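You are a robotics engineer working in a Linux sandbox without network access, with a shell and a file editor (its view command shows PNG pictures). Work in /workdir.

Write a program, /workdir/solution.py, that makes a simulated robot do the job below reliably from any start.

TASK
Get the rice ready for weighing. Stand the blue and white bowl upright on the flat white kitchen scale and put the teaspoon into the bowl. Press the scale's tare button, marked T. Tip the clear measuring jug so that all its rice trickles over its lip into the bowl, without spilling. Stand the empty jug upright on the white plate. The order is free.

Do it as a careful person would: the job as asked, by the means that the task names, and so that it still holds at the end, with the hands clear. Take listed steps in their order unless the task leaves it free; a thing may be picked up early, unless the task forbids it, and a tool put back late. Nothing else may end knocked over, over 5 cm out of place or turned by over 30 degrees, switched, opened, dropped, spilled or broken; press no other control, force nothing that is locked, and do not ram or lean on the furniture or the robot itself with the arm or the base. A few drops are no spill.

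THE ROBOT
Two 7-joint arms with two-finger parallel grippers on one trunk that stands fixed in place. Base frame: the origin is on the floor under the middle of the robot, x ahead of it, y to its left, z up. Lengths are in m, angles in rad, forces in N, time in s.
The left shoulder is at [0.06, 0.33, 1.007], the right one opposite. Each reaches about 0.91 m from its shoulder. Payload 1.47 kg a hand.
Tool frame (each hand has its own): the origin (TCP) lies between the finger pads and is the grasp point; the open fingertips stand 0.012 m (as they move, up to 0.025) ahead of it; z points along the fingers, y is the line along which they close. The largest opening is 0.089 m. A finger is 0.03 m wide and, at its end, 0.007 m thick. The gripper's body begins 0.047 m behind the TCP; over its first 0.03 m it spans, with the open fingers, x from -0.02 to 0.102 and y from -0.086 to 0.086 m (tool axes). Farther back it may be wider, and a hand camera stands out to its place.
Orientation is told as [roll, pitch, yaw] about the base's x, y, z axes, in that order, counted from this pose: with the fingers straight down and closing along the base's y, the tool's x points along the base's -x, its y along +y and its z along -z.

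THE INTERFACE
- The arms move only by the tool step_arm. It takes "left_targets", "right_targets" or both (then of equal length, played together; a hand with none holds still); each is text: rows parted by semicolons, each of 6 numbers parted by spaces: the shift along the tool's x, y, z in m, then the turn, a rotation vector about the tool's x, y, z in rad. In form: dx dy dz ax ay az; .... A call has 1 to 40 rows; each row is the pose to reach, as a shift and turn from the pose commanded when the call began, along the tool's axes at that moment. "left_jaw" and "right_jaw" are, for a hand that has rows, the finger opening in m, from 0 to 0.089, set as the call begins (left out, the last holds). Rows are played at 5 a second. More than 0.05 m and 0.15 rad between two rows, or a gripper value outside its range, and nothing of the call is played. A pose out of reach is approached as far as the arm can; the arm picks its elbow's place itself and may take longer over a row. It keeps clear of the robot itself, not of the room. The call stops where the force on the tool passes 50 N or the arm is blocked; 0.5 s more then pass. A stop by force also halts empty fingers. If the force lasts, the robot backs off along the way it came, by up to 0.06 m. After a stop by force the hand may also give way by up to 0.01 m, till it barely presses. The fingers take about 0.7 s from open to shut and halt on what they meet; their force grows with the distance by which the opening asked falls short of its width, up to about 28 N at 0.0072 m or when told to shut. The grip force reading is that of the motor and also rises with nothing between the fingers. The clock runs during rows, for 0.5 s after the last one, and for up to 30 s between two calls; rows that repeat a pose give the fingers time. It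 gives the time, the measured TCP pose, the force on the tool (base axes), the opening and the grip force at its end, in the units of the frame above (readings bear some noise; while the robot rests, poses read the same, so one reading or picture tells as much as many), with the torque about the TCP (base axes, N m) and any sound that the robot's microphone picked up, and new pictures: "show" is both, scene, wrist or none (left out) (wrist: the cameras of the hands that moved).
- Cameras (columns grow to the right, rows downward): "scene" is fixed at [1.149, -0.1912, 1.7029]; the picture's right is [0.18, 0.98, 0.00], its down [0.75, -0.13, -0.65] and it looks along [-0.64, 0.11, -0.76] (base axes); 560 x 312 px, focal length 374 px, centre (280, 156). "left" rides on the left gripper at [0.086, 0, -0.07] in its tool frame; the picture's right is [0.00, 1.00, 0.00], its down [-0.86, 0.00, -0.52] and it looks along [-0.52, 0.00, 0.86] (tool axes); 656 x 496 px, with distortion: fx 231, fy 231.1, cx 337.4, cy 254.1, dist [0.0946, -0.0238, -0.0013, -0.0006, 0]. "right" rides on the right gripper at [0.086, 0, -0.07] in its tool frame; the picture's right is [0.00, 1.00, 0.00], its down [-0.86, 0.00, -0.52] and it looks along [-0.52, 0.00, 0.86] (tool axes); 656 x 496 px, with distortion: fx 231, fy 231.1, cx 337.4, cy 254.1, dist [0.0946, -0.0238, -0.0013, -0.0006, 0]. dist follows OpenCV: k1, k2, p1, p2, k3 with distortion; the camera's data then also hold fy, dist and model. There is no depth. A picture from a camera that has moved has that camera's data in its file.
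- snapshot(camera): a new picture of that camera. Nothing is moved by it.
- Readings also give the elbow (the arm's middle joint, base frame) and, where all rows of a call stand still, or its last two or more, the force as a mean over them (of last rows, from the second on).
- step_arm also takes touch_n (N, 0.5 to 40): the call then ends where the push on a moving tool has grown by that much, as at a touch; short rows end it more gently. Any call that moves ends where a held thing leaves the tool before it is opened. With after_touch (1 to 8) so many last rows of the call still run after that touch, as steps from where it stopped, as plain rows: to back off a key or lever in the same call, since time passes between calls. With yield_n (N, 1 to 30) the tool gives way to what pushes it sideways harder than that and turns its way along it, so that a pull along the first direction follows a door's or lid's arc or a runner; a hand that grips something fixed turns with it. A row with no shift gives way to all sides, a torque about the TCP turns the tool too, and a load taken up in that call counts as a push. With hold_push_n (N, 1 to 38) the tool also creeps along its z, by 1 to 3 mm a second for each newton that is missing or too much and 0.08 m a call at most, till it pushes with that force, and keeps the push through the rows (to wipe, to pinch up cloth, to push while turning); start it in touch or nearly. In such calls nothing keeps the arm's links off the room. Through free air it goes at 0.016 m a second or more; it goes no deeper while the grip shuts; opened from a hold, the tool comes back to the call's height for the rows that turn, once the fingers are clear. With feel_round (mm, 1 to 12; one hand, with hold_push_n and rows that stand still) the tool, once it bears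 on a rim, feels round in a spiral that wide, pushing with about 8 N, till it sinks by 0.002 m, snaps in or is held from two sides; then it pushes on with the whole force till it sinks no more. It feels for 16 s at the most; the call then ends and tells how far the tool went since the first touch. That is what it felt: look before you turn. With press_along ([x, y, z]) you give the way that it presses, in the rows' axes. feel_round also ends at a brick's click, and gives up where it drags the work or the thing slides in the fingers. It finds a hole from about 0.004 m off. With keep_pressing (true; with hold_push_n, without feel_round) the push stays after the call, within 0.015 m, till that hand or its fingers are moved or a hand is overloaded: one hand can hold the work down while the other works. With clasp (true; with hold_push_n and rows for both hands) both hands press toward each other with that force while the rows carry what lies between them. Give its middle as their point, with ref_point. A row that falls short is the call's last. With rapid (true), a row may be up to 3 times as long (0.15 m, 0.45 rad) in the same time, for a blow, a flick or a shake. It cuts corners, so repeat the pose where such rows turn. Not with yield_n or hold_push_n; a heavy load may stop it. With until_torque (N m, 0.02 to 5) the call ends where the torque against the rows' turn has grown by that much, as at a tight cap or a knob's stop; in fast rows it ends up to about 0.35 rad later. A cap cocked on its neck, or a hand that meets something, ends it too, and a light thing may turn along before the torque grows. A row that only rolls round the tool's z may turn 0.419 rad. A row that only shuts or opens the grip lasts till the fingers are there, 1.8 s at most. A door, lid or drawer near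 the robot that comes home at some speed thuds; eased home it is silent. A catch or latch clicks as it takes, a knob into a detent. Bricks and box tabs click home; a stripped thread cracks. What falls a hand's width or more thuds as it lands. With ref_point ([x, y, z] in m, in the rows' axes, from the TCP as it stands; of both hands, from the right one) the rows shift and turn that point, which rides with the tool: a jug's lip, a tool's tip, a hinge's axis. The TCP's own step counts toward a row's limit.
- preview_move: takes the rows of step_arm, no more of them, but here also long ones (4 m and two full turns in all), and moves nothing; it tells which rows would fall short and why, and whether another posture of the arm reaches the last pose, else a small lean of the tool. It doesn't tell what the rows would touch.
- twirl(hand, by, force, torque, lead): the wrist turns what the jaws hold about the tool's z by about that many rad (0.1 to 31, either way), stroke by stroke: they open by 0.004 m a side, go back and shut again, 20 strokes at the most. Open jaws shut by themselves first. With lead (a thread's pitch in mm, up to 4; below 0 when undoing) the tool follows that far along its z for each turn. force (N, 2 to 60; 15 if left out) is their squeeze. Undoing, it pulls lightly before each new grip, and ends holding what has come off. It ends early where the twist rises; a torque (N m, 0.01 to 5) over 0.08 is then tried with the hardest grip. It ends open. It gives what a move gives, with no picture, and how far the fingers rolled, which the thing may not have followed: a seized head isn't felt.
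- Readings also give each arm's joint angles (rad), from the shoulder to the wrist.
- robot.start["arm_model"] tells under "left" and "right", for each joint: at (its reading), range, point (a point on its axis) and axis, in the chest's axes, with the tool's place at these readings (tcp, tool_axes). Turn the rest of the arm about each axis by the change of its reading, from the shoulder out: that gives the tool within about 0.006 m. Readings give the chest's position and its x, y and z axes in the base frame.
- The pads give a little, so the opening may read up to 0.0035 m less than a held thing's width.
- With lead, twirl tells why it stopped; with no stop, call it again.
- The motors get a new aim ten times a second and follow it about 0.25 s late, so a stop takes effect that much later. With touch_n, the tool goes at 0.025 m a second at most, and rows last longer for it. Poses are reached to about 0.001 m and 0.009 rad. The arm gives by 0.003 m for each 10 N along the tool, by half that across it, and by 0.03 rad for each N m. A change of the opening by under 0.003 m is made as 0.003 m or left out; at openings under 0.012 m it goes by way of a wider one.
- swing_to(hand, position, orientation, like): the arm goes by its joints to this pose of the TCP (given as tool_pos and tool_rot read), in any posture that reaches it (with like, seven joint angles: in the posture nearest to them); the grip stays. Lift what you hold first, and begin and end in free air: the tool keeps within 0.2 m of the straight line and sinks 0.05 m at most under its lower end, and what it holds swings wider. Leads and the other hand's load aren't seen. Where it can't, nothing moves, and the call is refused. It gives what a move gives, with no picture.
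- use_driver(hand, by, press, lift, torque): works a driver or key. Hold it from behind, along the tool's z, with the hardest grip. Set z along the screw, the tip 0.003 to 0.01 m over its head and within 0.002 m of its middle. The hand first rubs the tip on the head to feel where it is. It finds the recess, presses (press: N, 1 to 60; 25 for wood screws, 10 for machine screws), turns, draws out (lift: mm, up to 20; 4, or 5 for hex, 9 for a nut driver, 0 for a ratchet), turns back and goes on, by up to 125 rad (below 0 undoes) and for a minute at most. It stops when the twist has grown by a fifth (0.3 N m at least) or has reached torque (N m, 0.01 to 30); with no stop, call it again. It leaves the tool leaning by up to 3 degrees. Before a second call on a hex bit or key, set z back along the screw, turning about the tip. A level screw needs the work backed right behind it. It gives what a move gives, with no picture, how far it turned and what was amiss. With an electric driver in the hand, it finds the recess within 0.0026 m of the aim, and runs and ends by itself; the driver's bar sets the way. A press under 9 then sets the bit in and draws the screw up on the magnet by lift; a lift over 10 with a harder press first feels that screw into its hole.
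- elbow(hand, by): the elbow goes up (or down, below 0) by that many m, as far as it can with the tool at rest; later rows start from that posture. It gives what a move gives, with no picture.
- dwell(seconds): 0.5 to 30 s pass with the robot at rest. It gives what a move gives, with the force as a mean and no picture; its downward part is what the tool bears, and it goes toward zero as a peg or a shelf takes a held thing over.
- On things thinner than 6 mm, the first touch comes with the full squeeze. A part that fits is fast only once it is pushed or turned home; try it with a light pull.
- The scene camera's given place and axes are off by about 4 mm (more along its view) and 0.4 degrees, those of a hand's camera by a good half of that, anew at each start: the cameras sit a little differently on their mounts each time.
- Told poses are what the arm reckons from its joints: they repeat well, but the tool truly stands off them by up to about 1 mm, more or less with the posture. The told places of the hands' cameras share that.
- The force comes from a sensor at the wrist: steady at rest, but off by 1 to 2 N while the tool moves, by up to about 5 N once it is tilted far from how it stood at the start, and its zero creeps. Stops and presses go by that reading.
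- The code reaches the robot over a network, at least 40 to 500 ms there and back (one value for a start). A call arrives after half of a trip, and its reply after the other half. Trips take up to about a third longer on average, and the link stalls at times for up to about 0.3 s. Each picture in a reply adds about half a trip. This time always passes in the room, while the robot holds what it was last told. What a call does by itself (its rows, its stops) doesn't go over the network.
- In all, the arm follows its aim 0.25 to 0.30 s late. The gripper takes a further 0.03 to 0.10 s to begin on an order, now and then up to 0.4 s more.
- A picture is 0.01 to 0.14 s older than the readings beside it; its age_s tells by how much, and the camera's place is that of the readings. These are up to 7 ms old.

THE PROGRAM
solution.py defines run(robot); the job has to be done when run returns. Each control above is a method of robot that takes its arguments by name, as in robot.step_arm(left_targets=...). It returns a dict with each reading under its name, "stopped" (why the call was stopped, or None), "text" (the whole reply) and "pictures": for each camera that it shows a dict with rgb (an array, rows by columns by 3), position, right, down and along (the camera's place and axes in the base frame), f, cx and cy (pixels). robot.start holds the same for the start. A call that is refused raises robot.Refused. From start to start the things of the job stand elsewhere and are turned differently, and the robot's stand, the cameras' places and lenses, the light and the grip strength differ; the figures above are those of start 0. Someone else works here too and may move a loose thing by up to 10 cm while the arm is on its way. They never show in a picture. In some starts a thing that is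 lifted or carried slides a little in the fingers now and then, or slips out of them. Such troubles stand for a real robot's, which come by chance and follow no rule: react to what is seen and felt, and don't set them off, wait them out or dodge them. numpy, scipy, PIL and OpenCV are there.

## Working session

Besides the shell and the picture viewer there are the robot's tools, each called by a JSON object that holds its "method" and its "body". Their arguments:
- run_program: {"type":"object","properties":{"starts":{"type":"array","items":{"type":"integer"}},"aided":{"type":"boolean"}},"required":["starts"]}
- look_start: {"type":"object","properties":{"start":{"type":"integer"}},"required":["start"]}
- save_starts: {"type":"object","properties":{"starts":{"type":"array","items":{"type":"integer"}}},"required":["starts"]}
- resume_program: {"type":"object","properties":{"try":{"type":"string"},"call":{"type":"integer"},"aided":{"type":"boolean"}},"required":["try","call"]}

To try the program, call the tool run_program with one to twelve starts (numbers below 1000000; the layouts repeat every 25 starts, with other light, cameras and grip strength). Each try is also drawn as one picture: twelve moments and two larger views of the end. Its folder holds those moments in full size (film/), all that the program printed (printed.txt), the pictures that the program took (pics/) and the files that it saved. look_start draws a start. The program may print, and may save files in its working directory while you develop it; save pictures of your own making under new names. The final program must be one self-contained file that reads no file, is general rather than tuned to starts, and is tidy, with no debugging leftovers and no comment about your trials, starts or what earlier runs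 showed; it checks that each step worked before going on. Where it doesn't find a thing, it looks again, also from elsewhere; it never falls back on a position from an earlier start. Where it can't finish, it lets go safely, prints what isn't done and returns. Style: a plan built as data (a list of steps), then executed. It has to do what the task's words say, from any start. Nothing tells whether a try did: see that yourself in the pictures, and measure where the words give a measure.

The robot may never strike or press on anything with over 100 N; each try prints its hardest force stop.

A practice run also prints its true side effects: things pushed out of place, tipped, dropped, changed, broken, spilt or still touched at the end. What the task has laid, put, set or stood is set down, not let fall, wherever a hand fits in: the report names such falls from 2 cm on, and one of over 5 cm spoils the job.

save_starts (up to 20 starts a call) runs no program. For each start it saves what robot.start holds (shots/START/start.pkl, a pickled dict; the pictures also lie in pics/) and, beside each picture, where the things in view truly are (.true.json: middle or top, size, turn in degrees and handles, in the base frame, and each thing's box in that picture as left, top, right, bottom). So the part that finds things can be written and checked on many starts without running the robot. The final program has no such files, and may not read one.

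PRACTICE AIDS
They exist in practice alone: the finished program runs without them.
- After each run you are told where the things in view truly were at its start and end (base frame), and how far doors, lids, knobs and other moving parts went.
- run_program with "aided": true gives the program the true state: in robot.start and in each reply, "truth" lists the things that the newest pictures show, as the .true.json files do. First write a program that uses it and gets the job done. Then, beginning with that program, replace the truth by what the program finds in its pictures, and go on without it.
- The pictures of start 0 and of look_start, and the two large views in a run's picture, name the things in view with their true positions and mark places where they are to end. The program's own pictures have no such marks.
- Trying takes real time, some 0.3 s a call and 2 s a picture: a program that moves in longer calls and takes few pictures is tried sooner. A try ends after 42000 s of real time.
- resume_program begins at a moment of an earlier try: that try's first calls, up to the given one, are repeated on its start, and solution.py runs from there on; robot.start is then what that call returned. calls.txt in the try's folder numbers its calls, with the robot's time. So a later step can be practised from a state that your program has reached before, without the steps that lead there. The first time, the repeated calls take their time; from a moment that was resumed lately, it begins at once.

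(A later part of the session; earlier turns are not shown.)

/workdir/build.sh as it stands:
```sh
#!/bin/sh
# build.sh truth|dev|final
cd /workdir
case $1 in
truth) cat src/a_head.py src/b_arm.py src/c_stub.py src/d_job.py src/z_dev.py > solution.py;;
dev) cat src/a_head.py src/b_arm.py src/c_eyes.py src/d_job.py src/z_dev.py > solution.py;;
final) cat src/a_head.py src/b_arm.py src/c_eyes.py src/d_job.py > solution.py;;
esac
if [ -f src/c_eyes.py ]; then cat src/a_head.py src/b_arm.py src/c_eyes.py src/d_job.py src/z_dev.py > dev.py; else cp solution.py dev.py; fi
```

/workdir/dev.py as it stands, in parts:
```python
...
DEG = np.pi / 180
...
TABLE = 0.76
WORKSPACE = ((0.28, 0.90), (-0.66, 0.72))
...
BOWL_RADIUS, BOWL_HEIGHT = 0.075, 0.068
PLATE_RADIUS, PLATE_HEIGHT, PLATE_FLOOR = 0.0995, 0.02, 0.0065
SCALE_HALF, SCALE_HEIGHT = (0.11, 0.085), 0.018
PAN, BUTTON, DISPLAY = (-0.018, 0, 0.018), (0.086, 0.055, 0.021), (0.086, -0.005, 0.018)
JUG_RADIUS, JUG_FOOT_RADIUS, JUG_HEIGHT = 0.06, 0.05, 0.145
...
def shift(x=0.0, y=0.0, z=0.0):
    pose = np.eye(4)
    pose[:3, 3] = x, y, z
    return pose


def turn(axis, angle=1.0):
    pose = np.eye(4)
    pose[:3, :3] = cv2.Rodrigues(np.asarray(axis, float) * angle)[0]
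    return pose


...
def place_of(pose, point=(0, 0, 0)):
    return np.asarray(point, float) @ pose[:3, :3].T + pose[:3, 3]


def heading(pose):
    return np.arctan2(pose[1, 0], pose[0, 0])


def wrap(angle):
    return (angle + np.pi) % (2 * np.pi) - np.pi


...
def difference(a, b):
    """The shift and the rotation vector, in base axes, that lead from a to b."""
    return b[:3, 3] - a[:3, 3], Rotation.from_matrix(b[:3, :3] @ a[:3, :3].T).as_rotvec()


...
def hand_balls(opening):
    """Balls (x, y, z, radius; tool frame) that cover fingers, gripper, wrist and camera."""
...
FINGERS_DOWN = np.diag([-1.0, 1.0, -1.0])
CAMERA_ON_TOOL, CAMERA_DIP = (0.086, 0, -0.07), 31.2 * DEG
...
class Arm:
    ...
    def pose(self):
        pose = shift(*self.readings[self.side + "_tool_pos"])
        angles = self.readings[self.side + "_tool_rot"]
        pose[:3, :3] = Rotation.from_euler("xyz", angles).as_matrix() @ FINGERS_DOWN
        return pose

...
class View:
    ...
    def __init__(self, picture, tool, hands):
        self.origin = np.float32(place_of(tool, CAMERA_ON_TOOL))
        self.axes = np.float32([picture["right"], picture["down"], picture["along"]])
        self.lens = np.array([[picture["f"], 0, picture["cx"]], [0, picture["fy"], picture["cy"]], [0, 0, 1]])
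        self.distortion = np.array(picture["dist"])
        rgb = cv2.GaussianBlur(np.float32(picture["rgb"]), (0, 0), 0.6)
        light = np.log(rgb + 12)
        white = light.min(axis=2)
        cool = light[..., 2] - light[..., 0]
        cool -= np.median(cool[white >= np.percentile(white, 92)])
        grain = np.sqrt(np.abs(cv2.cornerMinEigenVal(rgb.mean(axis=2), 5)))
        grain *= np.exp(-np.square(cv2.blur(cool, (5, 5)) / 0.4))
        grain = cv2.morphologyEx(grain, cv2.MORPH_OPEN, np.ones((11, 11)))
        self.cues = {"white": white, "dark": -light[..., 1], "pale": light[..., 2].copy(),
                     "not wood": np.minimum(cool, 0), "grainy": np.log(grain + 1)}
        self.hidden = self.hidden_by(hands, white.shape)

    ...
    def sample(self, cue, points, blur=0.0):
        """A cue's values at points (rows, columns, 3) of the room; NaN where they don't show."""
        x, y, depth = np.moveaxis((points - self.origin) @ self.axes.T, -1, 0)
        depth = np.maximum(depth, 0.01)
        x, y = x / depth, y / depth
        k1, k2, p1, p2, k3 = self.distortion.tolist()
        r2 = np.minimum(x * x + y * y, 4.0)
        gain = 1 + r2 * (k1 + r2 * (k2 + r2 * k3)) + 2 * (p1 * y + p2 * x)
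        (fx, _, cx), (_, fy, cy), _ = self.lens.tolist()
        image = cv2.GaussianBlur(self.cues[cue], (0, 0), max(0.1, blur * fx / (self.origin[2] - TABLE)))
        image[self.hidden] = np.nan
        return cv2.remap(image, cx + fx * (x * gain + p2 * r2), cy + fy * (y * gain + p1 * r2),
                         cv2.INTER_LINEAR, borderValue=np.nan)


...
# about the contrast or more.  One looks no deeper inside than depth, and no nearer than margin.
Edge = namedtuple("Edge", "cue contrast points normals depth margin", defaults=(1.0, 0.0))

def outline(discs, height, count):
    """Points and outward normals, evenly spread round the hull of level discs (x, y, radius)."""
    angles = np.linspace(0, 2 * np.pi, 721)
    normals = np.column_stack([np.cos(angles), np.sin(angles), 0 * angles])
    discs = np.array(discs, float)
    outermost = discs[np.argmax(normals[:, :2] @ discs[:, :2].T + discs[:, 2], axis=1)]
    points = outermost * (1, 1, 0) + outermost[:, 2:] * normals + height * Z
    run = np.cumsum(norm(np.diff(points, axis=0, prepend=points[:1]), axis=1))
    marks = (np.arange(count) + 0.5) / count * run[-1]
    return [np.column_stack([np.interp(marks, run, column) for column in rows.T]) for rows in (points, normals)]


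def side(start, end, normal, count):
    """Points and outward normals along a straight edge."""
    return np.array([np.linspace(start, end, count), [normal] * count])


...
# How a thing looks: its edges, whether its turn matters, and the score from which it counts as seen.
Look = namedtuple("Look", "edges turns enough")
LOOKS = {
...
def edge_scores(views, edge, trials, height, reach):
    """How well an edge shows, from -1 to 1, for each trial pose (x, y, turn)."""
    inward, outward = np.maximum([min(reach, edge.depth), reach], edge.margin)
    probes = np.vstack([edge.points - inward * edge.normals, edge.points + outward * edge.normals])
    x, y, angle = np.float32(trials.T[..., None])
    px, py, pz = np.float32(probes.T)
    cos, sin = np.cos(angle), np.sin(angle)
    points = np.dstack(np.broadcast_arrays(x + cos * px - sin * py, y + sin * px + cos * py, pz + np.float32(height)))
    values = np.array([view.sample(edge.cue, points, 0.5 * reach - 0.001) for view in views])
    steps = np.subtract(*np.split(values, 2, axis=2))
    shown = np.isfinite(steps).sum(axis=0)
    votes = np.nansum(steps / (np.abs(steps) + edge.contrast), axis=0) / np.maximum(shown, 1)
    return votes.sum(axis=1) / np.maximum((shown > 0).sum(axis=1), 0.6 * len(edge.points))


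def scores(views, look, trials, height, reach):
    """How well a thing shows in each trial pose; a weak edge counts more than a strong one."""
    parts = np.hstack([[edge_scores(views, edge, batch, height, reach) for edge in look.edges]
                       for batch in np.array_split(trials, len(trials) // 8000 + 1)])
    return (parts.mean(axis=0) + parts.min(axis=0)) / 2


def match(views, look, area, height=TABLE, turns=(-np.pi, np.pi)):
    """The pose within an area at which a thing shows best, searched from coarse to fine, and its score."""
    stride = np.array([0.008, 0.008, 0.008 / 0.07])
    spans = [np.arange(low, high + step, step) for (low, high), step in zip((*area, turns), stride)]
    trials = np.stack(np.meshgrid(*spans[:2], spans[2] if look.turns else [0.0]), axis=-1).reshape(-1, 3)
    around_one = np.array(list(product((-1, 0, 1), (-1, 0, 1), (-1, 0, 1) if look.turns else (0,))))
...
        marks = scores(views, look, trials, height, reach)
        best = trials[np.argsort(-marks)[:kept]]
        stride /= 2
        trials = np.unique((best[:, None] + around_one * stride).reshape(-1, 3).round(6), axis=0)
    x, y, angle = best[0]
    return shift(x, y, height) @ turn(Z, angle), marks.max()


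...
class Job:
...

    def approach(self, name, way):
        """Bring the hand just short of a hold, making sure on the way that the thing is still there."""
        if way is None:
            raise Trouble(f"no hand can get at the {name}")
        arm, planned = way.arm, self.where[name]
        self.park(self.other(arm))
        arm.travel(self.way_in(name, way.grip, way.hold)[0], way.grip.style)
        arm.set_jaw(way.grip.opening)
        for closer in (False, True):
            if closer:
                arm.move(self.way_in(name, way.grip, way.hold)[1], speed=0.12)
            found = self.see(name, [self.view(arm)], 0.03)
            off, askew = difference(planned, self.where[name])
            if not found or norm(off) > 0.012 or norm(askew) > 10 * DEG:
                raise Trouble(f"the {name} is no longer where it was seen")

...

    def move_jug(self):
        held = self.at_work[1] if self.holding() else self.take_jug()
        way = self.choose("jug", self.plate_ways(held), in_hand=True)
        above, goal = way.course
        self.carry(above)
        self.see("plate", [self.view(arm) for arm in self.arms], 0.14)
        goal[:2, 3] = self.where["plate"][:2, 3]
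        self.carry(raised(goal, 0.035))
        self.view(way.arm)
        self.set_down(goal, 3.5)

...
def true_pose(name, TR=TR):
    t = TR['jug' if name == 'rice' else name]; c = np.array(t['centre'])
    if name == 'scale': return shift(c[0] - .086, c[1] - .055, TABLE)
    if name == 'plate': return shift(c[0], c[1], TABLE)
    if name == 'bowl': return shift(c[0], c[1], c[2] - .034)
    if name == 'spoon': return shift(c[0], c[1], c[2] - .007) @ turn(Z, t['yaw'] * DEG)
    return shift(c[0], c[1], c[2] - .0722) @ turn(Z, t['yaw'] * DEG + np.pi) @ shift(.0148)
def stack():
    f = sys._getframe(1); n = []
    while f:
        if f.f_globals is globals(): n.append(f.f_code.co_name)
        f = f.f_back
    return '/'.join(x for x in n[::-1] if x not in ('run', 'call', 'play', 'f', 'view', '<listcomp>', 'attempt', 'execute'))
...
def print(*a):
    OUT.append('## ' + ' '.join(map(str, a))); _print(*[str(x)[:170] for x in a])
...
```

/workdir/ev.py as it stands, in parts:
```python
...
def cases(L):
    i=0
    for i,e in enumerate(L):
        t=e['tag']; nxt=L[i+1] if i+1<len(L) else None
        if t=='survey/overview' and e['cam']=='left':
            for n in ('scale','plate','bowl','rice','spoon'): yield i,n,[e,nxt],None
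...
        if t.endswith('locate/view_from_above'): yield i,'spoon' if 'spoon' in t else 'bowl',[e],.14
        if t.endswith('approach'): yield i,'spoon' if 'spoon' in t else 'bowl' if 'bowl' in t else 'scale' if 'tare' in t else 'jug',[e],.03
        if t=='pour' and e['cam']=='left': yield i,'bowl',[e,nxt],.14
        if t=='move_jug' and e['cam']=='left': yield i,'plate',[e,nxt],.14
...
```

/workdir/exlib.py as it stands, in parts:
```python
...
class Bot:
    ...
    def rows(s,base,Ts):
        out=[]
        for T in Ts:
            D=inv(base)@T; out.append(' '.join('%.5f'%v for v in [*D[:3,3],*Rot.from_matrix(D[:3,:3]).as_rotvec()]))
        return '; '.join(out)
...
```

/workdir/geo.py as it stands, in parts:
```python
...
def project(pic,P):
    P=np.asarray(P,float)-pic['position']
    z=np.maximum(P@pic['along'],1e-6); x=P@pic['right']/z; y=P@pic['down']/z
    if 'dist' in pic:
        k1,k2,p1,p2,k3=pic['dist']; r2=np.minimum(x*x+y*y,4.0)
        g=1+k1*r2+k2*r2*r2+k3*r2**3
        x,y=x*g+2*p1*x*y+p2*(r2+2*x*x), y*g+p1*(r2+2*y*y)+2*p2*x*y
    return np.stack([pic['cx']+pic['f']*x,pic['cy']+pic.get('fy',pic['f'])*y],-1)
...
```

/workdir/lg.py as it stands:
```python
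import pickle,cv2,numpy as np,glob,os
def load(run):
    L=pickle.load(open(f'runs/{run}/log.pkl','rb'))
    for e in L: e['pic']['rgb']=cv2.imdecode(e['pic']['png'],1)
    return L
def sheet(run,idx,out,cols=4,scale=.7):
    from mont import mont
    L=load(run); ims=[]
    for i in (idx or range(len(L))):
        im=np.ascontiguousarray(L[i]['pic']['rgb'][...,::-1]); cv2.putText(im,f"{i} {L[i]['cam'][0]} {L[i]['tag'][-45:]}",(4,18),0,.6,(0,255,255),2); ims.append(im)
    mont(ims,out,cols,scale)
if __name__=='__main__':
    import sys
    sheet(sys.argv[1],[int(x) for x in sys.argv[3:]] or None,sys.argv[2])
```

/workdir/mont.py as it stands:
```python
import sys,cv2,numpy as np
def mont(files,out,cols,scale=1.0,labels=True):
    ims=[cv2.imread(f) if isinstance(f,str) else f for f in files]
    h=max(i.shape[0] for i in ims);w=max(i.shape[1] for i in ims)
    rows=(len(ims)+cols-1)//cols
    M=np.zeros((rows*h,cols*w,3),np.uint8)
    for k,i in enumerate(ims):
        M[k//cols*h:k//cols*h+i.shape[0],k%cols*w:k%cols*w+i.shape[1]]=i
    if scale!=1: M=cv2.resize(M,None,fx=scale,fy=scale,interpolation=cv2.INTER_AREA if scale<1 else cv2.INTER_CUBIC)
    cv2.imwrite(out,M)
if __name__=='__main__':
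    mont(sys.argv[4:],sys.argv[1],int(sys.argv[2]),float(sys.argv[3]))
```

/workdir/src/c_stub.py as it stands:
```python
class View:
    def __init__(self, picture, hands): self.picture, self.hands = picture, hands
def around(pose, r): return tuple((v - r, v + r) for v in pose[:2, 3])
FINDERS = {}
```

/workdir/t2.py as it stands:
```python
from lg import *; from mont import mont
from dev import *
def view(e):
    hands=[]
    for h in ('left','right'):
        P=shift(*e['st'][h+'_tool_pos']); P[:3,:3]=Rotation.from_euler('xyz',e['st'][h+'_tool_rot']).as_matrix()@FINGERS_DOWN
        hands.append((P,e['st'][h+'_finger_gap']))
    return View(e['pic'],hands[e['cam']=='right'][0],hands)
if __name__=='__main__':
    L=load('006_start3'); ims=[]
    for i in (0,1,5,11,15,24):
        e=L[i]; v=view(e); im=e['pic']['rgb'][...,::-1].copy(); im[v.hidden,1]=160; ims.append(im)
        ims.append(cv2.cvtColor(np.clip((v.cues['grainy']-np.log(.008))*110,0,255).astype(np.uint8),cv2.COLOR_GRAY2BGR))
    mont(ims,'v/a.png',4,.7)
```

View /workdir/v/a.png

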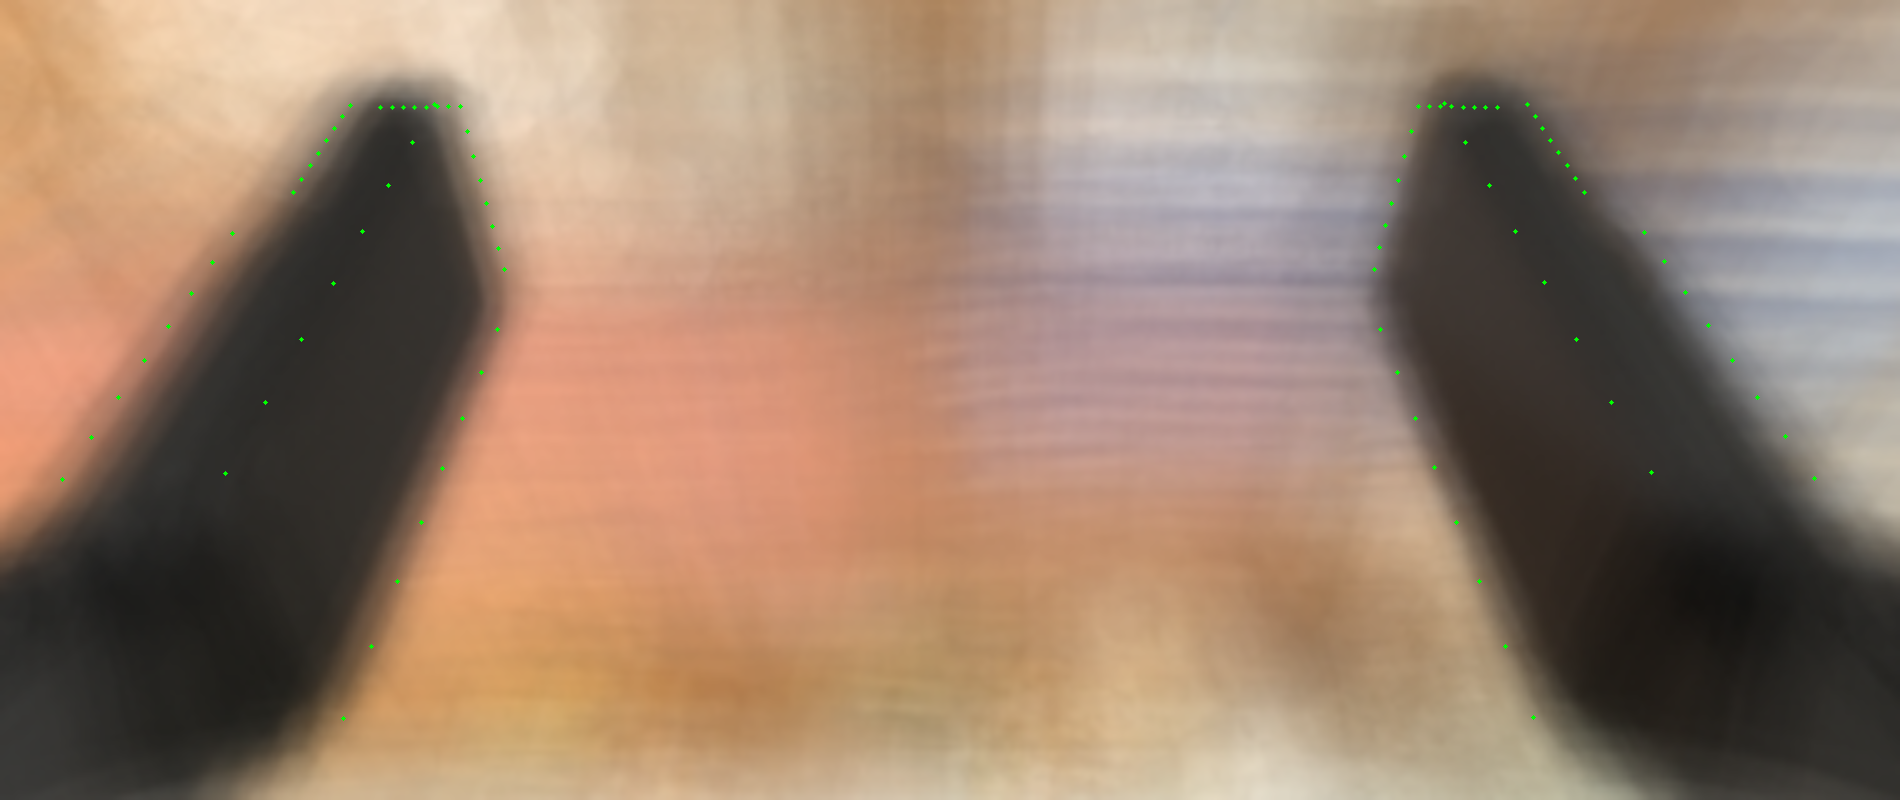

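View /workdir/v/b.png

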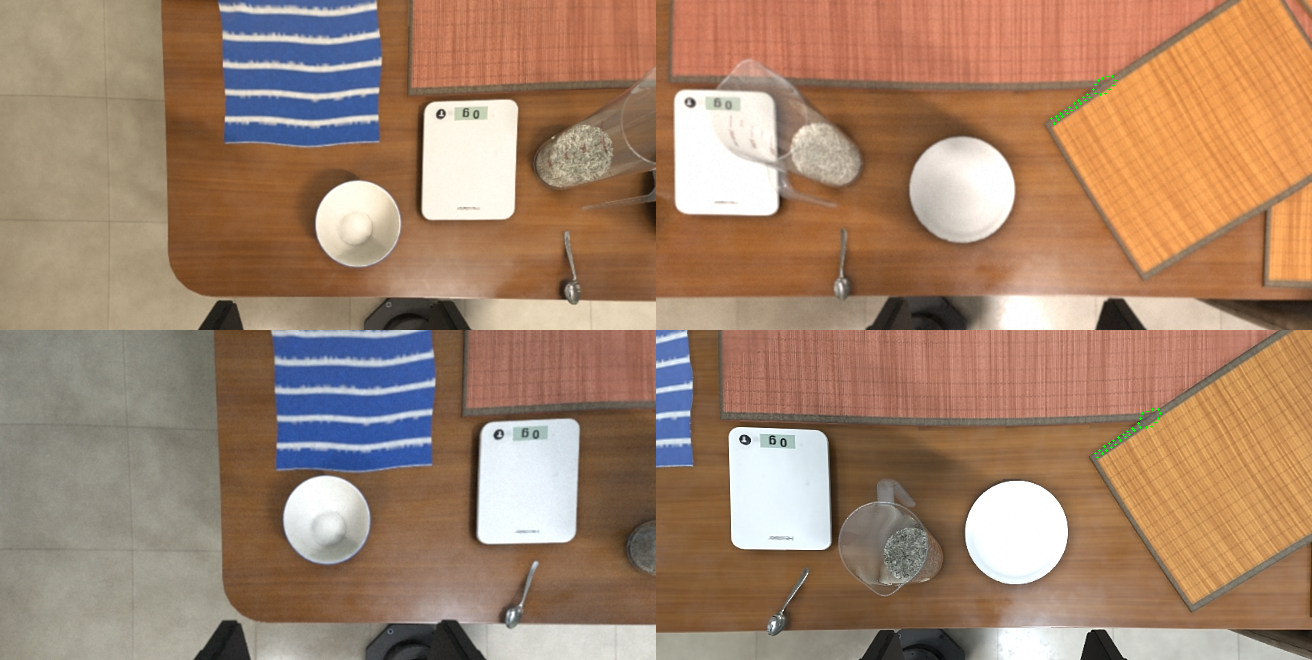

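```bash
cd /workdir; cat > src/c_eyes.py <<'E'
# -------------------------------------------------------------------- eyes

class View:
    """A hand camera's picture as maps of cues, less what the given balls hide."""

    def __init__(self, picture, origin, balls=()):
        self.origin = np.float32(origin)
        self.axes = np.float32([picture["right"], picture["down"], picture["along"]])
        self.lens = np.array([[picture["f"], 0, picture["cx"]], [0, picture["fy"], picture["cy"]], [0, 0, 1]])
        self.distortion = np.array(picture["dist"])
        rgb = cv2.GaussianBlur(np.float32(picture["rgb"]), (0, 0), 0.6)
        light = np.log(rgb + 12)
        white = light.min(axis=2)
        cool = light[..., 2] - light[..., 0]
        cool -= np.median(cool[white >= np.percentile(white, 92)])
        grain = np.sqrt(np.abs(cv2.cornerMinEigenVal(rgb.mean(axis=2), 5)))
        grain *= np.exp(-np.square(cv2.blur(cool, (5, 5)) / 0.4))
        grain = cv2.morphologyEx(grain, cv2.MORPH_OPEN, np.ones((11, 11)))
        self.cues = {"white": white, "dark": -light.max(axis=2), "pale": light[..., 2].copy(),
                     "not wood": np.minimum(cool, 0), "grainy": np.log(grain + 1)}
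        self.hidden = self.hidden_by(balls, white.shape)

    def hidden_by(self, balls, shape):
        grid = np.float32(np.dstack(np.meshgrid(np.arange(2, shape[1], 4), np.arange(2, shape[0], 4))))
        rays = cv2.undistortPoints(grid.reshape(-1, 1, 2), self.lens, self.distortion)[:, 0]
        rays = np.column_stack([rays, np.ones(len(rays))]) @ self.axes
        rays /= norm(rays, axis=1, keepdims=True)
        hidden = np.zeros(len(rays), bool)
        for *centre, radius in balls:
            toward = centre - self.origin
            if norm(toward) > 0.04:
                hidden |= rays @ toward > np.sqrt(max(0.0, toward @ toward - radius ** 2))
        return cv2.resize(np.uint8(hidden).reshape(grid.shape[:2]), shape[::-1]) > 0

    def sample(self, cue, points, blur=0.0):
        """A cue's values at points (rows, columns, 3) of the room; NaN where they don't show."""
        x, y, depth = np.moveaxis((np.float32(points) - self.origin) @ self.axes.T, -1, 0)
        depth = np.maximum(depth, 0.01)
        x, y = x / depth, y / depth
        k1, k2, p1, p2, k3 = self.distortion.tolist()
        r2 = np.minimum(x * x + y * y, 4.0)
        gain = 1 + r2 * (k1 + r2 * (k2 + r2 * k3)) + 2 * (p1 * y + p2 * x)
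        (fx, _, cx), (_, fy, cy), _ = self.lens.tolist()
        image = cv2.GaussianBlur(self.cues[cue], (0, 0), max(0.1, blur * fx / (self.origin[2] - TABLE)))
        image[self.hidden] = np.nan
        return cv2.remap(image, cx + fx * (x * gain + p2 * r2), cy + fy * (y * gain + p1 * r2),
                         cv2.INTER_LINEAR, borderValue=np.nan)


# A piece of a thing's outline: just inside its points the cue is higher than just outside, by
# about the contrast or more.  One looks no deeper inside than depth, and no nearer than margin.
Edge = namedtuple("Edge", "cue contrast points normals depth margin", defaults=(1.0, 0.0))


def outline(discs, height, count):
    """Points and outward normals, evenly spread round the hull of level discs (x, y, radius)."""
    angles = np.linspace(0, 2 * np.pi, 721)
    normals = np.column_stack([np.cos(angles), np.sin(angles), 0 * angles])
    discs = np.array(discs, float)
    outermost = discs[np.argmax(normals[:, :2] @ discs[:, :2].T + discs[:, 2], axis=1)]
    points = outermost * (1, 1, 0) + outermost[:, 2:] * normals + height * Z
    run = np.cumsum(norm(np.diff(points, axis=0, prepend=points[:1]), axis=1))
    marks = (np.arange(count) + 0.5) / count * run[-1]
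    return np.array([np.transpose([np.interp(marks, run, row) for row in rows.T]) for rows in (points, normals)])


def straight(start, end, normal, count):
    """Points and outward normals along a straight edge."""
    return np.array([np.linspace(start, end, count), [normal] * count])


def both_sides(*pieces):
    """Pieces of an outline on the left side, then their mirror images."""
    return np.hstack([*pieces, *(piece * (1, -1, 1) for piece in pieces)])


def spoon_edges(cue, pose=np.eye(4)):
    head = outline([(0.031, 0, 0.008), (0.042, 0, 0.0145), (0.058, 0, 0.009)], 0.009, 14)
    handle = both_sides(straight((-0.066, 0.0045, 0.005), (0.012, 0.003, 0.008), Y, 9))
    return [Edge(cue, 0.12, place_of(pose, points), normals @ pose[:3, :3].T, depth)
            for part, depth in ((head, 0.008), (handle, 0.003)) for points, normals in np.split(part, 2, axis=1)]


OPEN_FINGERS = both_sides(straight((0.0135, 0.0455, 0.012), (0.0135, 0.0495, 0.012), Z, 6),
                          straight((0.011, 0.0444, 0.012), (-0.011, 0.0444, 0.012), -Y, 8),
                          straight((-0.015, 0.0444, 0.008), (-0.015, 0.0444, -0.025), -Y, 8),
                          straight((0.015, 0.0505, 0.008), (0.015, 0.0505, 0.0), Y, 5),
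                          straight((0.015, 0.0525, -0.008), (0.015, 0.0525, -0.025), Y, 6))
SCALE_OUTLINE = outline([(x, y, 0.014) for x in (-0.095, 0.095) for y in (-0.07, 0.07)], SCALE_HEIGHT, 40)
JUG_RIM = outline([(0, 0, JUG_RADIUS - 0.0005), (0.056, 0, 0.016)], JUG_HEIGHT - 0.001, 48)
HANDLE_OUTLINE = np.hstack([both_sides(straight((-0.066, 0.0105, 0.132), (-0.088, 0.0105, 0.131), Y, 6)),
                            straight((-0.1, 0, 0.11), (-0.0975, 0, 0.03), -X, 6),
                            straight((-0.091, 0, 0.11), (-0.0885, 0, 0.03), X, 6)])
JUG_EDGES = [Edge("pale", 0.06, *JUG_RIM), Edge("pale", 0.06, *HANDLE_OUTLINE, depth=0.005)]
RICE_EDGE = Edge("grainy", 0.3, *outline([(0, 0, 0.051)], 0.025, 24), margin=0.015)

# How a thing looks: its edges, whether its turn matters, and the score from which it counts as seen.
Look = namedtuple("Look", "edges turns enough")
LOOKS = {
    "plate": Look([Edge("white", 0.2, *outline([(0, 0, PLATE_RADIUS)], PLATE_HEIGHT, 40))], False, 0.4),
    "bowl": Look([Edge("white", 0.1, *outline([(0, 0, BOWL_RADIUS - 0.001)], BOWL_HEIGHT, 40))], False, 0.4),
    "scale": Look([Edge("white", 0.2, *SCALE_OUTLINE),
                   Edge("dark", 0.3, *outline([(*BUTTON[:2], 0.009)], BUTTON[2], 8), depth=0.004)], True, 0.3),
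    "spoon": Look(spoon_edges("not wood"), True, 0.3),
    "rice": Look([RICE_EDGE], False, 0.3),
    "jug": Look([*JUG_EDGES, RICE_EDGE], True, 0.3),
    "empty jug": Look(JUG_EDGES, True, 0.3),
}


def camera_on_tool(picture, tool):
    """Where a camera truly sits on its hand, told by where the open fingers show."""
    view = View(picture, place_of(tool, CAMERA_ON_TOOL))
    points, normals = OPEN_FINGERS
    probes = np.vstack([points - 0.001 * normals, points + 0.001 * normals])
    offset = np.zeros(3)
    for stride in (0.001, 0.00025):
        trials = offset + stride * np.array(list(product(range(-8, 9), repeat=3)))
        steps = np.subtract(*np.split(view.sample("dark", place_of(tool, probes - trials[:, None])), 2, axis=1))
        offset = trials[np.argmax(np.nansum(steps / (np.abs(steps) + 0.5), axis=1))]
    return CAMERA_ON_TOOL + offset


def edge_scores(views, edge, trials, height, reach):
    """How well an edge shows, from -1 to 1, for each trial pose (x, y, turn)."""
    inward, outward = np.maximum([min(reach, edge.depth), reach], edge.margin)
    probes = np.vstack([edge.points - inward * edge.normals, edge.points + outward * edge.normals])
    x, y, angle = np.float32(trials.T[..., None])
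    px, py, pz = np.float32(probes.T)
    cos, sin = np.cos(angle), np.sin(angle)
    points = np.dstack(np.broadcast_arrays(x + cos * px - sin * py, y + sin * px + cos * py, pz + np.float32(height)))
    values = np.array([view.sample(edge.cue, points, 0.5 * reach - 0.001) for view in views])
    steps = np.subtract(*np.split(values, 2, axis=2))
    shown = np.isfinite(steps).sum(axis=0)
    votes = np.nansum(steps / (np.abs(steps) + edge.contrast), axis=0) / np.maximum(shown, 1)
    return votes.sum(axis=1) / np.maximum((shown > 0).sum(axis=1), 0.6 * len(edge.points))


def scores(views, look, trials, height, reach):
    """How well a thing shows in each trial pose; a weak edge counts more than a strong one."""
    parts = np.hstack([[edge_scores(views, edge, batch, height, reach) for edge in look.edges]
                       for batch in np.array_split(trials, len(trials) // 8000 + 1)])
    return (parts.mean(axis=0) + parts.min(axis=0)) / 2


def match(views, look, area, height=TABLE, turns=(-np.pi, np.pi)):
    """The pose within an area at which a thing shows best, searched from coarse to fine, and its score."""
    stride = np.array([0.008, 0.008, 0.008 / 0.07])
    spans = [np.arange(low, high + step, step) for (low, high), step in zip((*area, turns), stride)]
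    trials = np.stack(np.meshgrid(*spans[:2], spans[2] if look.turns else [0.0]), axis=-1).reshape(-1, 3)
    around_one = np.array(list(product((-1, 0, 1), (-1, 0, 1), (-1, 0, 1) if look.turns else (0,))))
    for reach, kept in ((0.007, 400), (0.004, 100), (0.0025, 20), (0.002, 8), (0.002, 1)):
        marks = scores(views, look, trials, height, reach)
        best = trials[np.argsort(-marks)[:kept]]
        stride /= 2
        trials = np.unique((best[:, None] + around_one * stride).reshape(-1, 3).round(6), axis=0)
    x, y, angle = best[0]
    return shift(x, y, height) @ turn(Z, angle), marks.max()


def around(pose, r):
    return tuple((v - r, v + r) for v in pose[:2, 3])


FINDERS = {}


E
./build.sh truth; cat > t3.py <<'E'
from ev import *
def tool(st,h):
    P=shift(*st[h+'_tool_pos']); P[:3,:3]=Rotation.from_euler('xyz',st[h+'_tool_rot']).as_matrix()@FINGERS_DOWN; return P
O=[];R=[]
for s in range(40):
    st=pickle.load(open(f'shots/{s}/start.pkl','rb'))
    for h in ('left','right'):
        P=tool(st,h); m=camera_on_tool(st['pictures'][h],P); O.append((m-CAMERA_ON_TOOL)*1e3)
        v=View(st['pictures'][h],place_of(P,m)); p,n=OPEN_FINGERS; ds=np.linspace(-.002,.002,41)
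        a=v.sample('dark',place_of(P,p+(ds[:,None,None]-.0005)*n))-v.sample('dark',place_of(P,p+(ds[:,None,None]+.0005)*n)); R.append(ds[a.argmax(0)]*1e3)
O=np.array(O); print(O.mean(0),O.std(0),np.abs(O).max(0)); print(np.median(R,0).reshape(2,-1).round(1))
for run in ['006_start3','006_start7','006_start10','006_start16']:
    L=load(run); st=pickle.load(open(f"shots/{run[9:]}/start.pkl",'rb'))
    for h in ('left','right'):
        print(run,h,[((camera_on_tool(p,tool(s,h))-CAMERA_ON_TOOL)*1e3).round(1).tolist() for p,s in [(st['pictures'][h],st)]+[(e['pic'],e['st']) for e in L if e['cam']==h and e['st'][h+'_finger_gap']>.088][:3]])
E
python t3.py
```

```text
[-1.7063 -0.1594  1.4469] [1.9307 1.5438 2.4395] [7.5  4.75 6.25]
[[-0.5  0.1  0.2  0.2  0.3  0.2  0.1  0.1  0.1  0.1  0.1  0.1  0.1  0.1  0.2  0.2  0.2  0.2  0.2  0.2  0.2 -1.2  0.4  0.5  0.5  0.5  0.5 -0.6 -0.6 -0.6 -0.6 -0.6 -0.6]
 [-0.7 -0.1  0.1  0.1  0.1  0.1 -0.1 -0.1 -0.1 -0.1 -0.1 -0.2 -0.1 -0.1  0.1  0.1  0.1  0.1  0.1  0.1  0.2 -1.3  0.4  0.4  0.4  0.4  0.4 -0.7 -0.6 -0.6 -0.6 -0.6 -0.6]]
006_start3 left [[-3.0, 0.5, 4.3], [-2.8, 0.2, 4.5], [-2.8, 0.5, 4.5]]
006_start3 right [[-1.3, 0.5, 0.3], [-1.0, 0.2, 0.3], [-1.0, 0.2, 0.5], [-1.3, 0.2, 0.3]]
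006_start7 left [[-0.8, 1.2, 3.3], [-1.0, 1.2, 3.5], [-0.8, 1.2, 3.0]]
006_start7 right [[-1.5, -4.8, 2.3], [-2.0, -4.2, 3.3], [-1.5, -4.8, 1.8], [-1.3, -5.0, 1.8]]
006_start10 left [[-4.3, -1.0, 0.3], [-4.3, -0.5, 0.0], [-4.3, -0.5, 0.3]]
006_start10 right [[1.8, 0.2, 0.0], [1.5, 0.8, 0.0], [1.0, 0.2, -0.3], [1.5, 0.5, -0.3]]
006_start16 left [[-3.3, 1.2, 2.3], [-3.3, 1.2, 2.0], [-3.3, 1.5, 2.5]]
006_start16 right [[-1.0, -0.5, 2.8], [-1.3, -0.2, 3.0], [-1.0, -0.5, 3.3], [-0.8, -0.5, 2.5]]
```

```bash
cd /workdir; python - <<'E'
s=open('src/c_eyes.py').read()
a=s.index('OPEN_FINGERS ='); b=s.index('SCALE_OUTLINE =')
s=s[:a]+'''OPEN_FINGERS = both_sides(straight((0.0135, 0.0475, 0.0124), (0.0135, 0.0505, 0.0124), Z, 6),
                          straight((0.011, 0.0452, 0.0124), (-0.011, 0.0452, 0.0124), -Y, 8),
                          straight((-0.015, 0.0452, 0.008), (-0.015, 0.0452, -0.025), -Y, 8),
                          straight((0.015, 0.052, 0.006), (0.015, 0.0532, -0.025), Y, 12))
'''+s[b:]
open('src/c_eyes.py','w').write(s)
E
./build.sh truth; python t3.py | head -3
cat > ev.py <<'E'
import sys,time,glob,os
from lg import *
import lg
from dev import *
import dev; print=dev._print
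def tool(st,h):
    P=shift(*st[h+'_tool_pos']); P[:3,:3]=Rotation.from_euler('xyz',st[h+'_tool_rot']).as_matrix()@FINGERS_DOWN; return P
def load(run):
    L=lg.load(run); m={}
    for e in L:
        h=e['cam']
        if h not in m: m[h]=camera_on_tool(e['pic'],tool(e['st'],h)) if not os.environ.get('NOCAL') else np.array(CAMERA_ON_TOOL)
        e['mount']=m[h]
    return L
def view(e):
    balls=[]
    for h in ('left','right'):
        b=hand_balls(e['st'][h+'_finger_gap']); b[:,:3]=place_of(tool(e['st'],h),b[:,:3]); balls+=list(b)
    return View(e['pic'],place_of(tool(e['st'],e['cam']),e['mount']),balls)
def cases(L):
    for i,e in enumerate(L):
        t=e['tag']; nxt=L[i+1] if i+1<len(L) else None
        if t=='survey/overview' and e['cam']=='left':
            for n in ('scale','plate','bowl','rice','spoon'): yield i,n,[e,nxt],None
        if t.endswith('locate_jug/view_from_above') and nxt and nxt['tag']==t and L[i-1]['tag']!=t: yield i,'empty jug' if 'plate' in t else 'jug',[e,nxt],.14
        if t.endswith('locate/view_from_above'): yield i,'spoon' if 'spoon' in t else 'bowl',[e],.14
        if t.endswith('approach'): yield i,'spoon' if 'spoon' in t else 'bowl' if 'bowl' in t else 'scale' if 'tare' in t else 'jug',[e],.03
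        if t=='pour' and e['cam']=='left': yield i,'bowl',[e,nxt],.14
        if t=='move_jug' and e['cam']=='left': yield i,'plate',[e,nxt],.14
if __name__=='__main__':
  names=sys.argv[1].split(','); rng=np.random.default_rng(0); rows={}
  for run in sys.argv[2:]:
    L=load(run)
    for i,n,es,r in cases(L):
        if n not in names: continue
        T=true_pose(n.split()[-1],es[-1]['truth']); vs=[view(e) for e in es]; t0=time.time()
        area=WORKSPACE if r is None else around(shift(*rng.uniform(-.4*r,.4*r,2))@T,r)
        h=heading(T); turns=(h-.3,h+.3) if r==.03 else (-np.pi,np.pi)
        P,s=match(vs,LOOKS[n],area,T[2,3],turns); o,a=difference(T,P); dt=time.time()-t0
        parts=[round(float(edge_scores(vs,ed,np.array([[*P[:2,3],heading(P)]]),T[2,3],.002)[0]),2) for ed in LOOKS[n].edges]
        rows.setdefault((n,es[0]['tag'][-30:]),[]).append((s,o[0]*1e3,o[1]*1e3,wrap(heading(P)-h)/DEG*LOOKS[n].turns,f'{run[4:]}:{i}',parts))
  for k,v in sorted(rows.items()):
    A=np.array([x[:4] for x in v]); d=np.hypot(A[:,1],A[:,2]); ok=d<(25 if k[0]=='rice' else 6)
    print(k,len(v),f'score {A[:,0].min():.2f}-{A[:,0].max():.2f} mean',A[ok,1:].mean(0).round(1),'rms',np.sqrt((A[ok,1:]**2).mean(0)).round(1))
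    for x,g in zip(v,ok):
        if not g: print('     BAD',x[4],np.round(x[:4],2),x[5])
E
R="006_start3 006_start7 006_start10 006_start16"; NOCAL=1 python ev.py "spoon,jug,rice,empty jug,scale,bowl,plate" $R | grep -v BAD > /tmp/a.txt & python ev.py "spoon,jug,rice,empty jug,scale,bowl,plate" $R; wait; echo; cat /tmp/a.txt
```

```text
[-0.3344 -0.1375  0.1031] [1.9776 1.6007 2.5093] [6.   4.75 5.5 ]
[[ 0.1  0.1  0.1  0.1  0.1  0.1 -0.1  0.  -0.1 -0.1 -0.1 -0.1 -0.1 -0.1  0.4  0.4  0.4  0.3  0.4  0.4  0.4 -1.1 -0.1 -0.1 -0.2 -0.3 -0.4  0.4  0.3  0.2  0.1  0.  -0.1 -0.2]
 [-0.1 -0.1 -0.1  0.   0.   0.  -0.3 -0.3 -0.3 -0.3 -0.3 -0.3 -0.2 -0.3  0.2  0.2  0.3  0.3  0.3  0.3  0.4 -1.1 -0.1 -0.2 -0.3 -0.4 -0.5  0.3  0.2  0.1  0.  -0.1 -0.2 -0.3]]
('bowl', 'move_bowl/take/approach') 10 score 0.84-0.91 mean [-0.4 -0.1  0. ] rms [1.5 1.1 0. ]
('bowl', 'n_scale/locate/view_from_above') 4 score 0.45-0.54 mean [-1.3  0.3  0. ] rms [2.  0.6 0. ]
('bowl', 'pour') 8 score 0.51-0.75 mean [ 0.7 -0.1  0. ] rms [2.1 2.1 0. ]
('bowl', 'survey/overview') 4 score 0.86-0.90 mean [0.4 0.6 0. ] rms [1.  1.5 0. ]
('bowl', 've_bowl/locate/view_from_above') 5 score 0.86-0.91 mean [-0.2  0.7  0. ] rms [0.9 1.1 0. ]
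('empty jug', 'ate/locate_jug/view_from_above') 4 score 0.32-0.42 mean [ 0.  -1.8 -1.3] rms [2.3 1.8 1.4]
     BAD start3:37 [0.32 7.11 1.07 8.2 ] [0.31, 0.36]
     BAD start16:33 [   0.4  -118.69  -46.41  -74.97] [0.37, 0.5]
('jug', 'ake_jug/turn_jug/take/approach') 4 score 0.51-0.56 mean [-0.9  0.3 -0.4] rms [1.6 1.6 1.1]
('jug', 'jug/locate_jug/view_from_above') 6 score 0.50-0.65 mean [0.9 1.  0.6] rms [1.4 1.5 0.9]
('jug', 'pour/take_jug/take/approach') 8 score 0.31-0.55 mean [0.8 1.2 0.4] rms [1.2 1.6 1.4]
     BAD start7:22 [ 0.31 23.76 -5.47 -7.37] [0.3, 0.34, 0.31]
     BAD start7:23 [ 0.36 27.6  24.25 24.96] [0.28, 0.52, 0.52]
     BAD start16:19 [ 0.36 10.36 11.49  6.96] [0.33, 0.41, 0.45]
('jug', 'vey/locate_jug/view_from_above') 4 score 0.49-0.60 mean [1.3 0.7 0. ] rms [1.9 0.9 0.3]
('plate', 'move_jug') 4 score 0.45-0.55 mean [0.6 0.1 0. ] rms [0.9 1.5 0. ]
('plate', 'survey/overview') 4 score 0.77-0.85 mean [0.4 0.3 0. ] rms [1.  1.8 0. ]
('rice', 'survey/overview') 4 score 0.74-0.81 mean [3.8 6.  0. ] rms [4.6 8.7 0. ]
('scale', 'press_tare/approach') 8 score 0.57-0.75 mean [ 0.9  2.6 -0.1] rms [1.5 2.9 0.5]
('scale', 'survey/overview') 4 score 0.42-0.68 mean [-1.3  1.4  0.2] rms [1.5 2.2 0.2]
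('spoon', 'e_spoon/locate/view_from_above') 4 score 0.55-0.74 mean [1.1 0.2 0.6] rms [1.5 0.7 0.7]
('spoon', 'move_spoon/take/approach') 8 score 0.53-0.79 mean [-0.4 -0.6  0. ] rms [1.4 1.3 0.7]
('spoon', 'survey/overview') 4 score 0.46-0.71 mean [ 2.2 -0.7  0.6] rms [2.4 2.4 0.7]
     BAD start7:0 [   0.46  312.   -461.    119.96] [0.41, 0.49, 0.6, 0.53]

('bowl', 'move_bowl/take/approach') 10 score 0.76-0.90 mean [0.  0.7 0. ] rms [2.3 1.8 0. ]
('bowl', 'n_scale/locate/view_from_above') 4 score 0.42-0.46 mean [0.5 0.1 0. ] rms [2.3 2.  0. ]
('bowl', 'pour') 8 score 0.38-0.70 mean [-0.3  0.8  0. ] rms [2.2 1.3 0. ]
('bowl', 'survey/overview') 4 score 0.84-0.89 mean [1.8 1.6 0. ] rms [3.2 2.3 0. ]
('bowl', 've_bowl/locate/view_from_above') 5 score 0.82-0.90 mean [-0.2  1.3  0. ] rms [2.3 1.7 0. ]
('empty jug', 'ate/locate_jug/view_from_above') 4 score 0.29-0.43 mean [-0.2  3.1  3.2] rms [0.2 3.1 3.2]
('jug', 'ake_jug/turn_jug/take/approach') 4 score 0.53-0.64 mean [-2.6 -0.7 -0.1] rms [3.6 1.2 0.8]
('jug', 'jug/locate_jug/view_from_above') 6 score 0.50-0.65 mean [0.3 0.5 0.8] rms [2.4 1.7 1. ]
('jug', 'pour/take_jug/take/approach') 8 score 0.33-0.51 mean [-1.1  0.5  0.5] rms [2.5 1.2 1.5]
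('jug', 'vey/locate_jug/view_from_above') 4 score 0.50-0.61 mean [ 0.8 -0.1  1. ] rms [2.5 1.4 1. ]
('plate', 'move_jug') 4 score 0.46-0.52 mean [-0.8 -0.7  0. ] rms [1.7 2.5 0. ]
('plate', 'survey/overview') 4 score 0.74-0.84 mean [-1.   1.5  0. ] rms [2.1 2.4 0. ]
('rice', 'survey/overview') 4 score 0.71-0.81 mean [4.5 4.8 0. ] rms [6.2 9.4 0. ]
('scale', 'press_tare/approach') 8 score 0.56-0.73 mean [-0.1  3.2  0.1] rms [1.6 3.5 0.5]
('scale', 'survey/overview') 4 score 0.39-0.66 mean [-1.3  0.  -1.1] rms [2.3 2.4 2. ]
('spoon', 'e_spoon/locate/view_from_above') 4 score 0.55-0.73 mean [ 2.  -0.6  0.5] rms [2.4 1.7 0.6]
('spoon', 'move_spoon/take/approach') 8 score 0.51-0.78 mean [-0.1 -1.9  0. ] rms [1.3 2.2 0.8]
('spoon', 'survey/overview') 4 score 0.46-0.71 mean [3.  2.  1.1] rms [3.  2.  1.1]
```

```bash
cd /workdir; cat > ov.py <<'E'
from ev import *
from geo import project
from mont import mont
def overlay(e,items,r=120,k=2.5,cue=None):
    v=view(e); p=dict(e['pic']); p['position']=v.origin.astype(float)
    c=project(p,place_of(items[0][1],items[0][0].edges[0].points).mean(0)*.5+.5*items[0][1][:3,3])
    src=p['rgb'][...,::-1].copy()
    if cue: f=v.cues[cue]; lo,hi=np.percentile(f,(3,97)); src=cv2.cvtColor(np.clip((f-lo)/(hi-lo)*255,0,255).astype(np.uint8),cv2.COLOR_GRAY2BGR)
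    M=np.array([[k,0,k*(r-c[0])],[0,k,k*(r-c[1])]]); im=cv2.warpAffine(src,M,(int(2*r*k),)*2,flags=cv2.INTER_CUBIC)
    for (look,P),col in zip(items,[(0,255,0),(0,0,255)]):
        for ed in look.edges:
            for q in project(p,place_of(P,ed.points)): cv2.circle(im,tuple((M@[*q,1]).round().astype(int).tolist()),1,col,-1)
    return im
if __name__=='__main__':
    ims=[]
    for run,i,n,r in [('006_start7',22,'jug',100),('006_start7',23,'jug',190),('006_start16',19,'jug',100),('006_start16',15,'scale',150),('006_start7',17,'scale',100),('006_start7',0,'spoon',50),('006_start7',1,'spoon',50),('006_start16',33,'empty jug',100)]:
        e=load(run)[i]; T=true_pose(n.split()[-1],e['truth']); ims.append(overlay(e,[(LOOKS[n],T)],r,235/r))
        print([round(float(edge_scores([view(e)],ed,np.array([[*T[:2,3],heading(T)]]),T[2,3],.002)[0]),2) for ed in LOOKS[n].edges])
    mont(ims,'v/a.png',4)
E
python ov.py
```

```text
[0.22, 0.78, 0.0]
[-0.05, 0.43, 0.65]
[0.29, 0.73, 0.23]
[0.3, 0.07]
[0.53, 0.71]
[0.19, 0.24, 0.24, -0.41]
[0.5, 0.51, 0.44, 0.69]
[0.01, 0.26]
```

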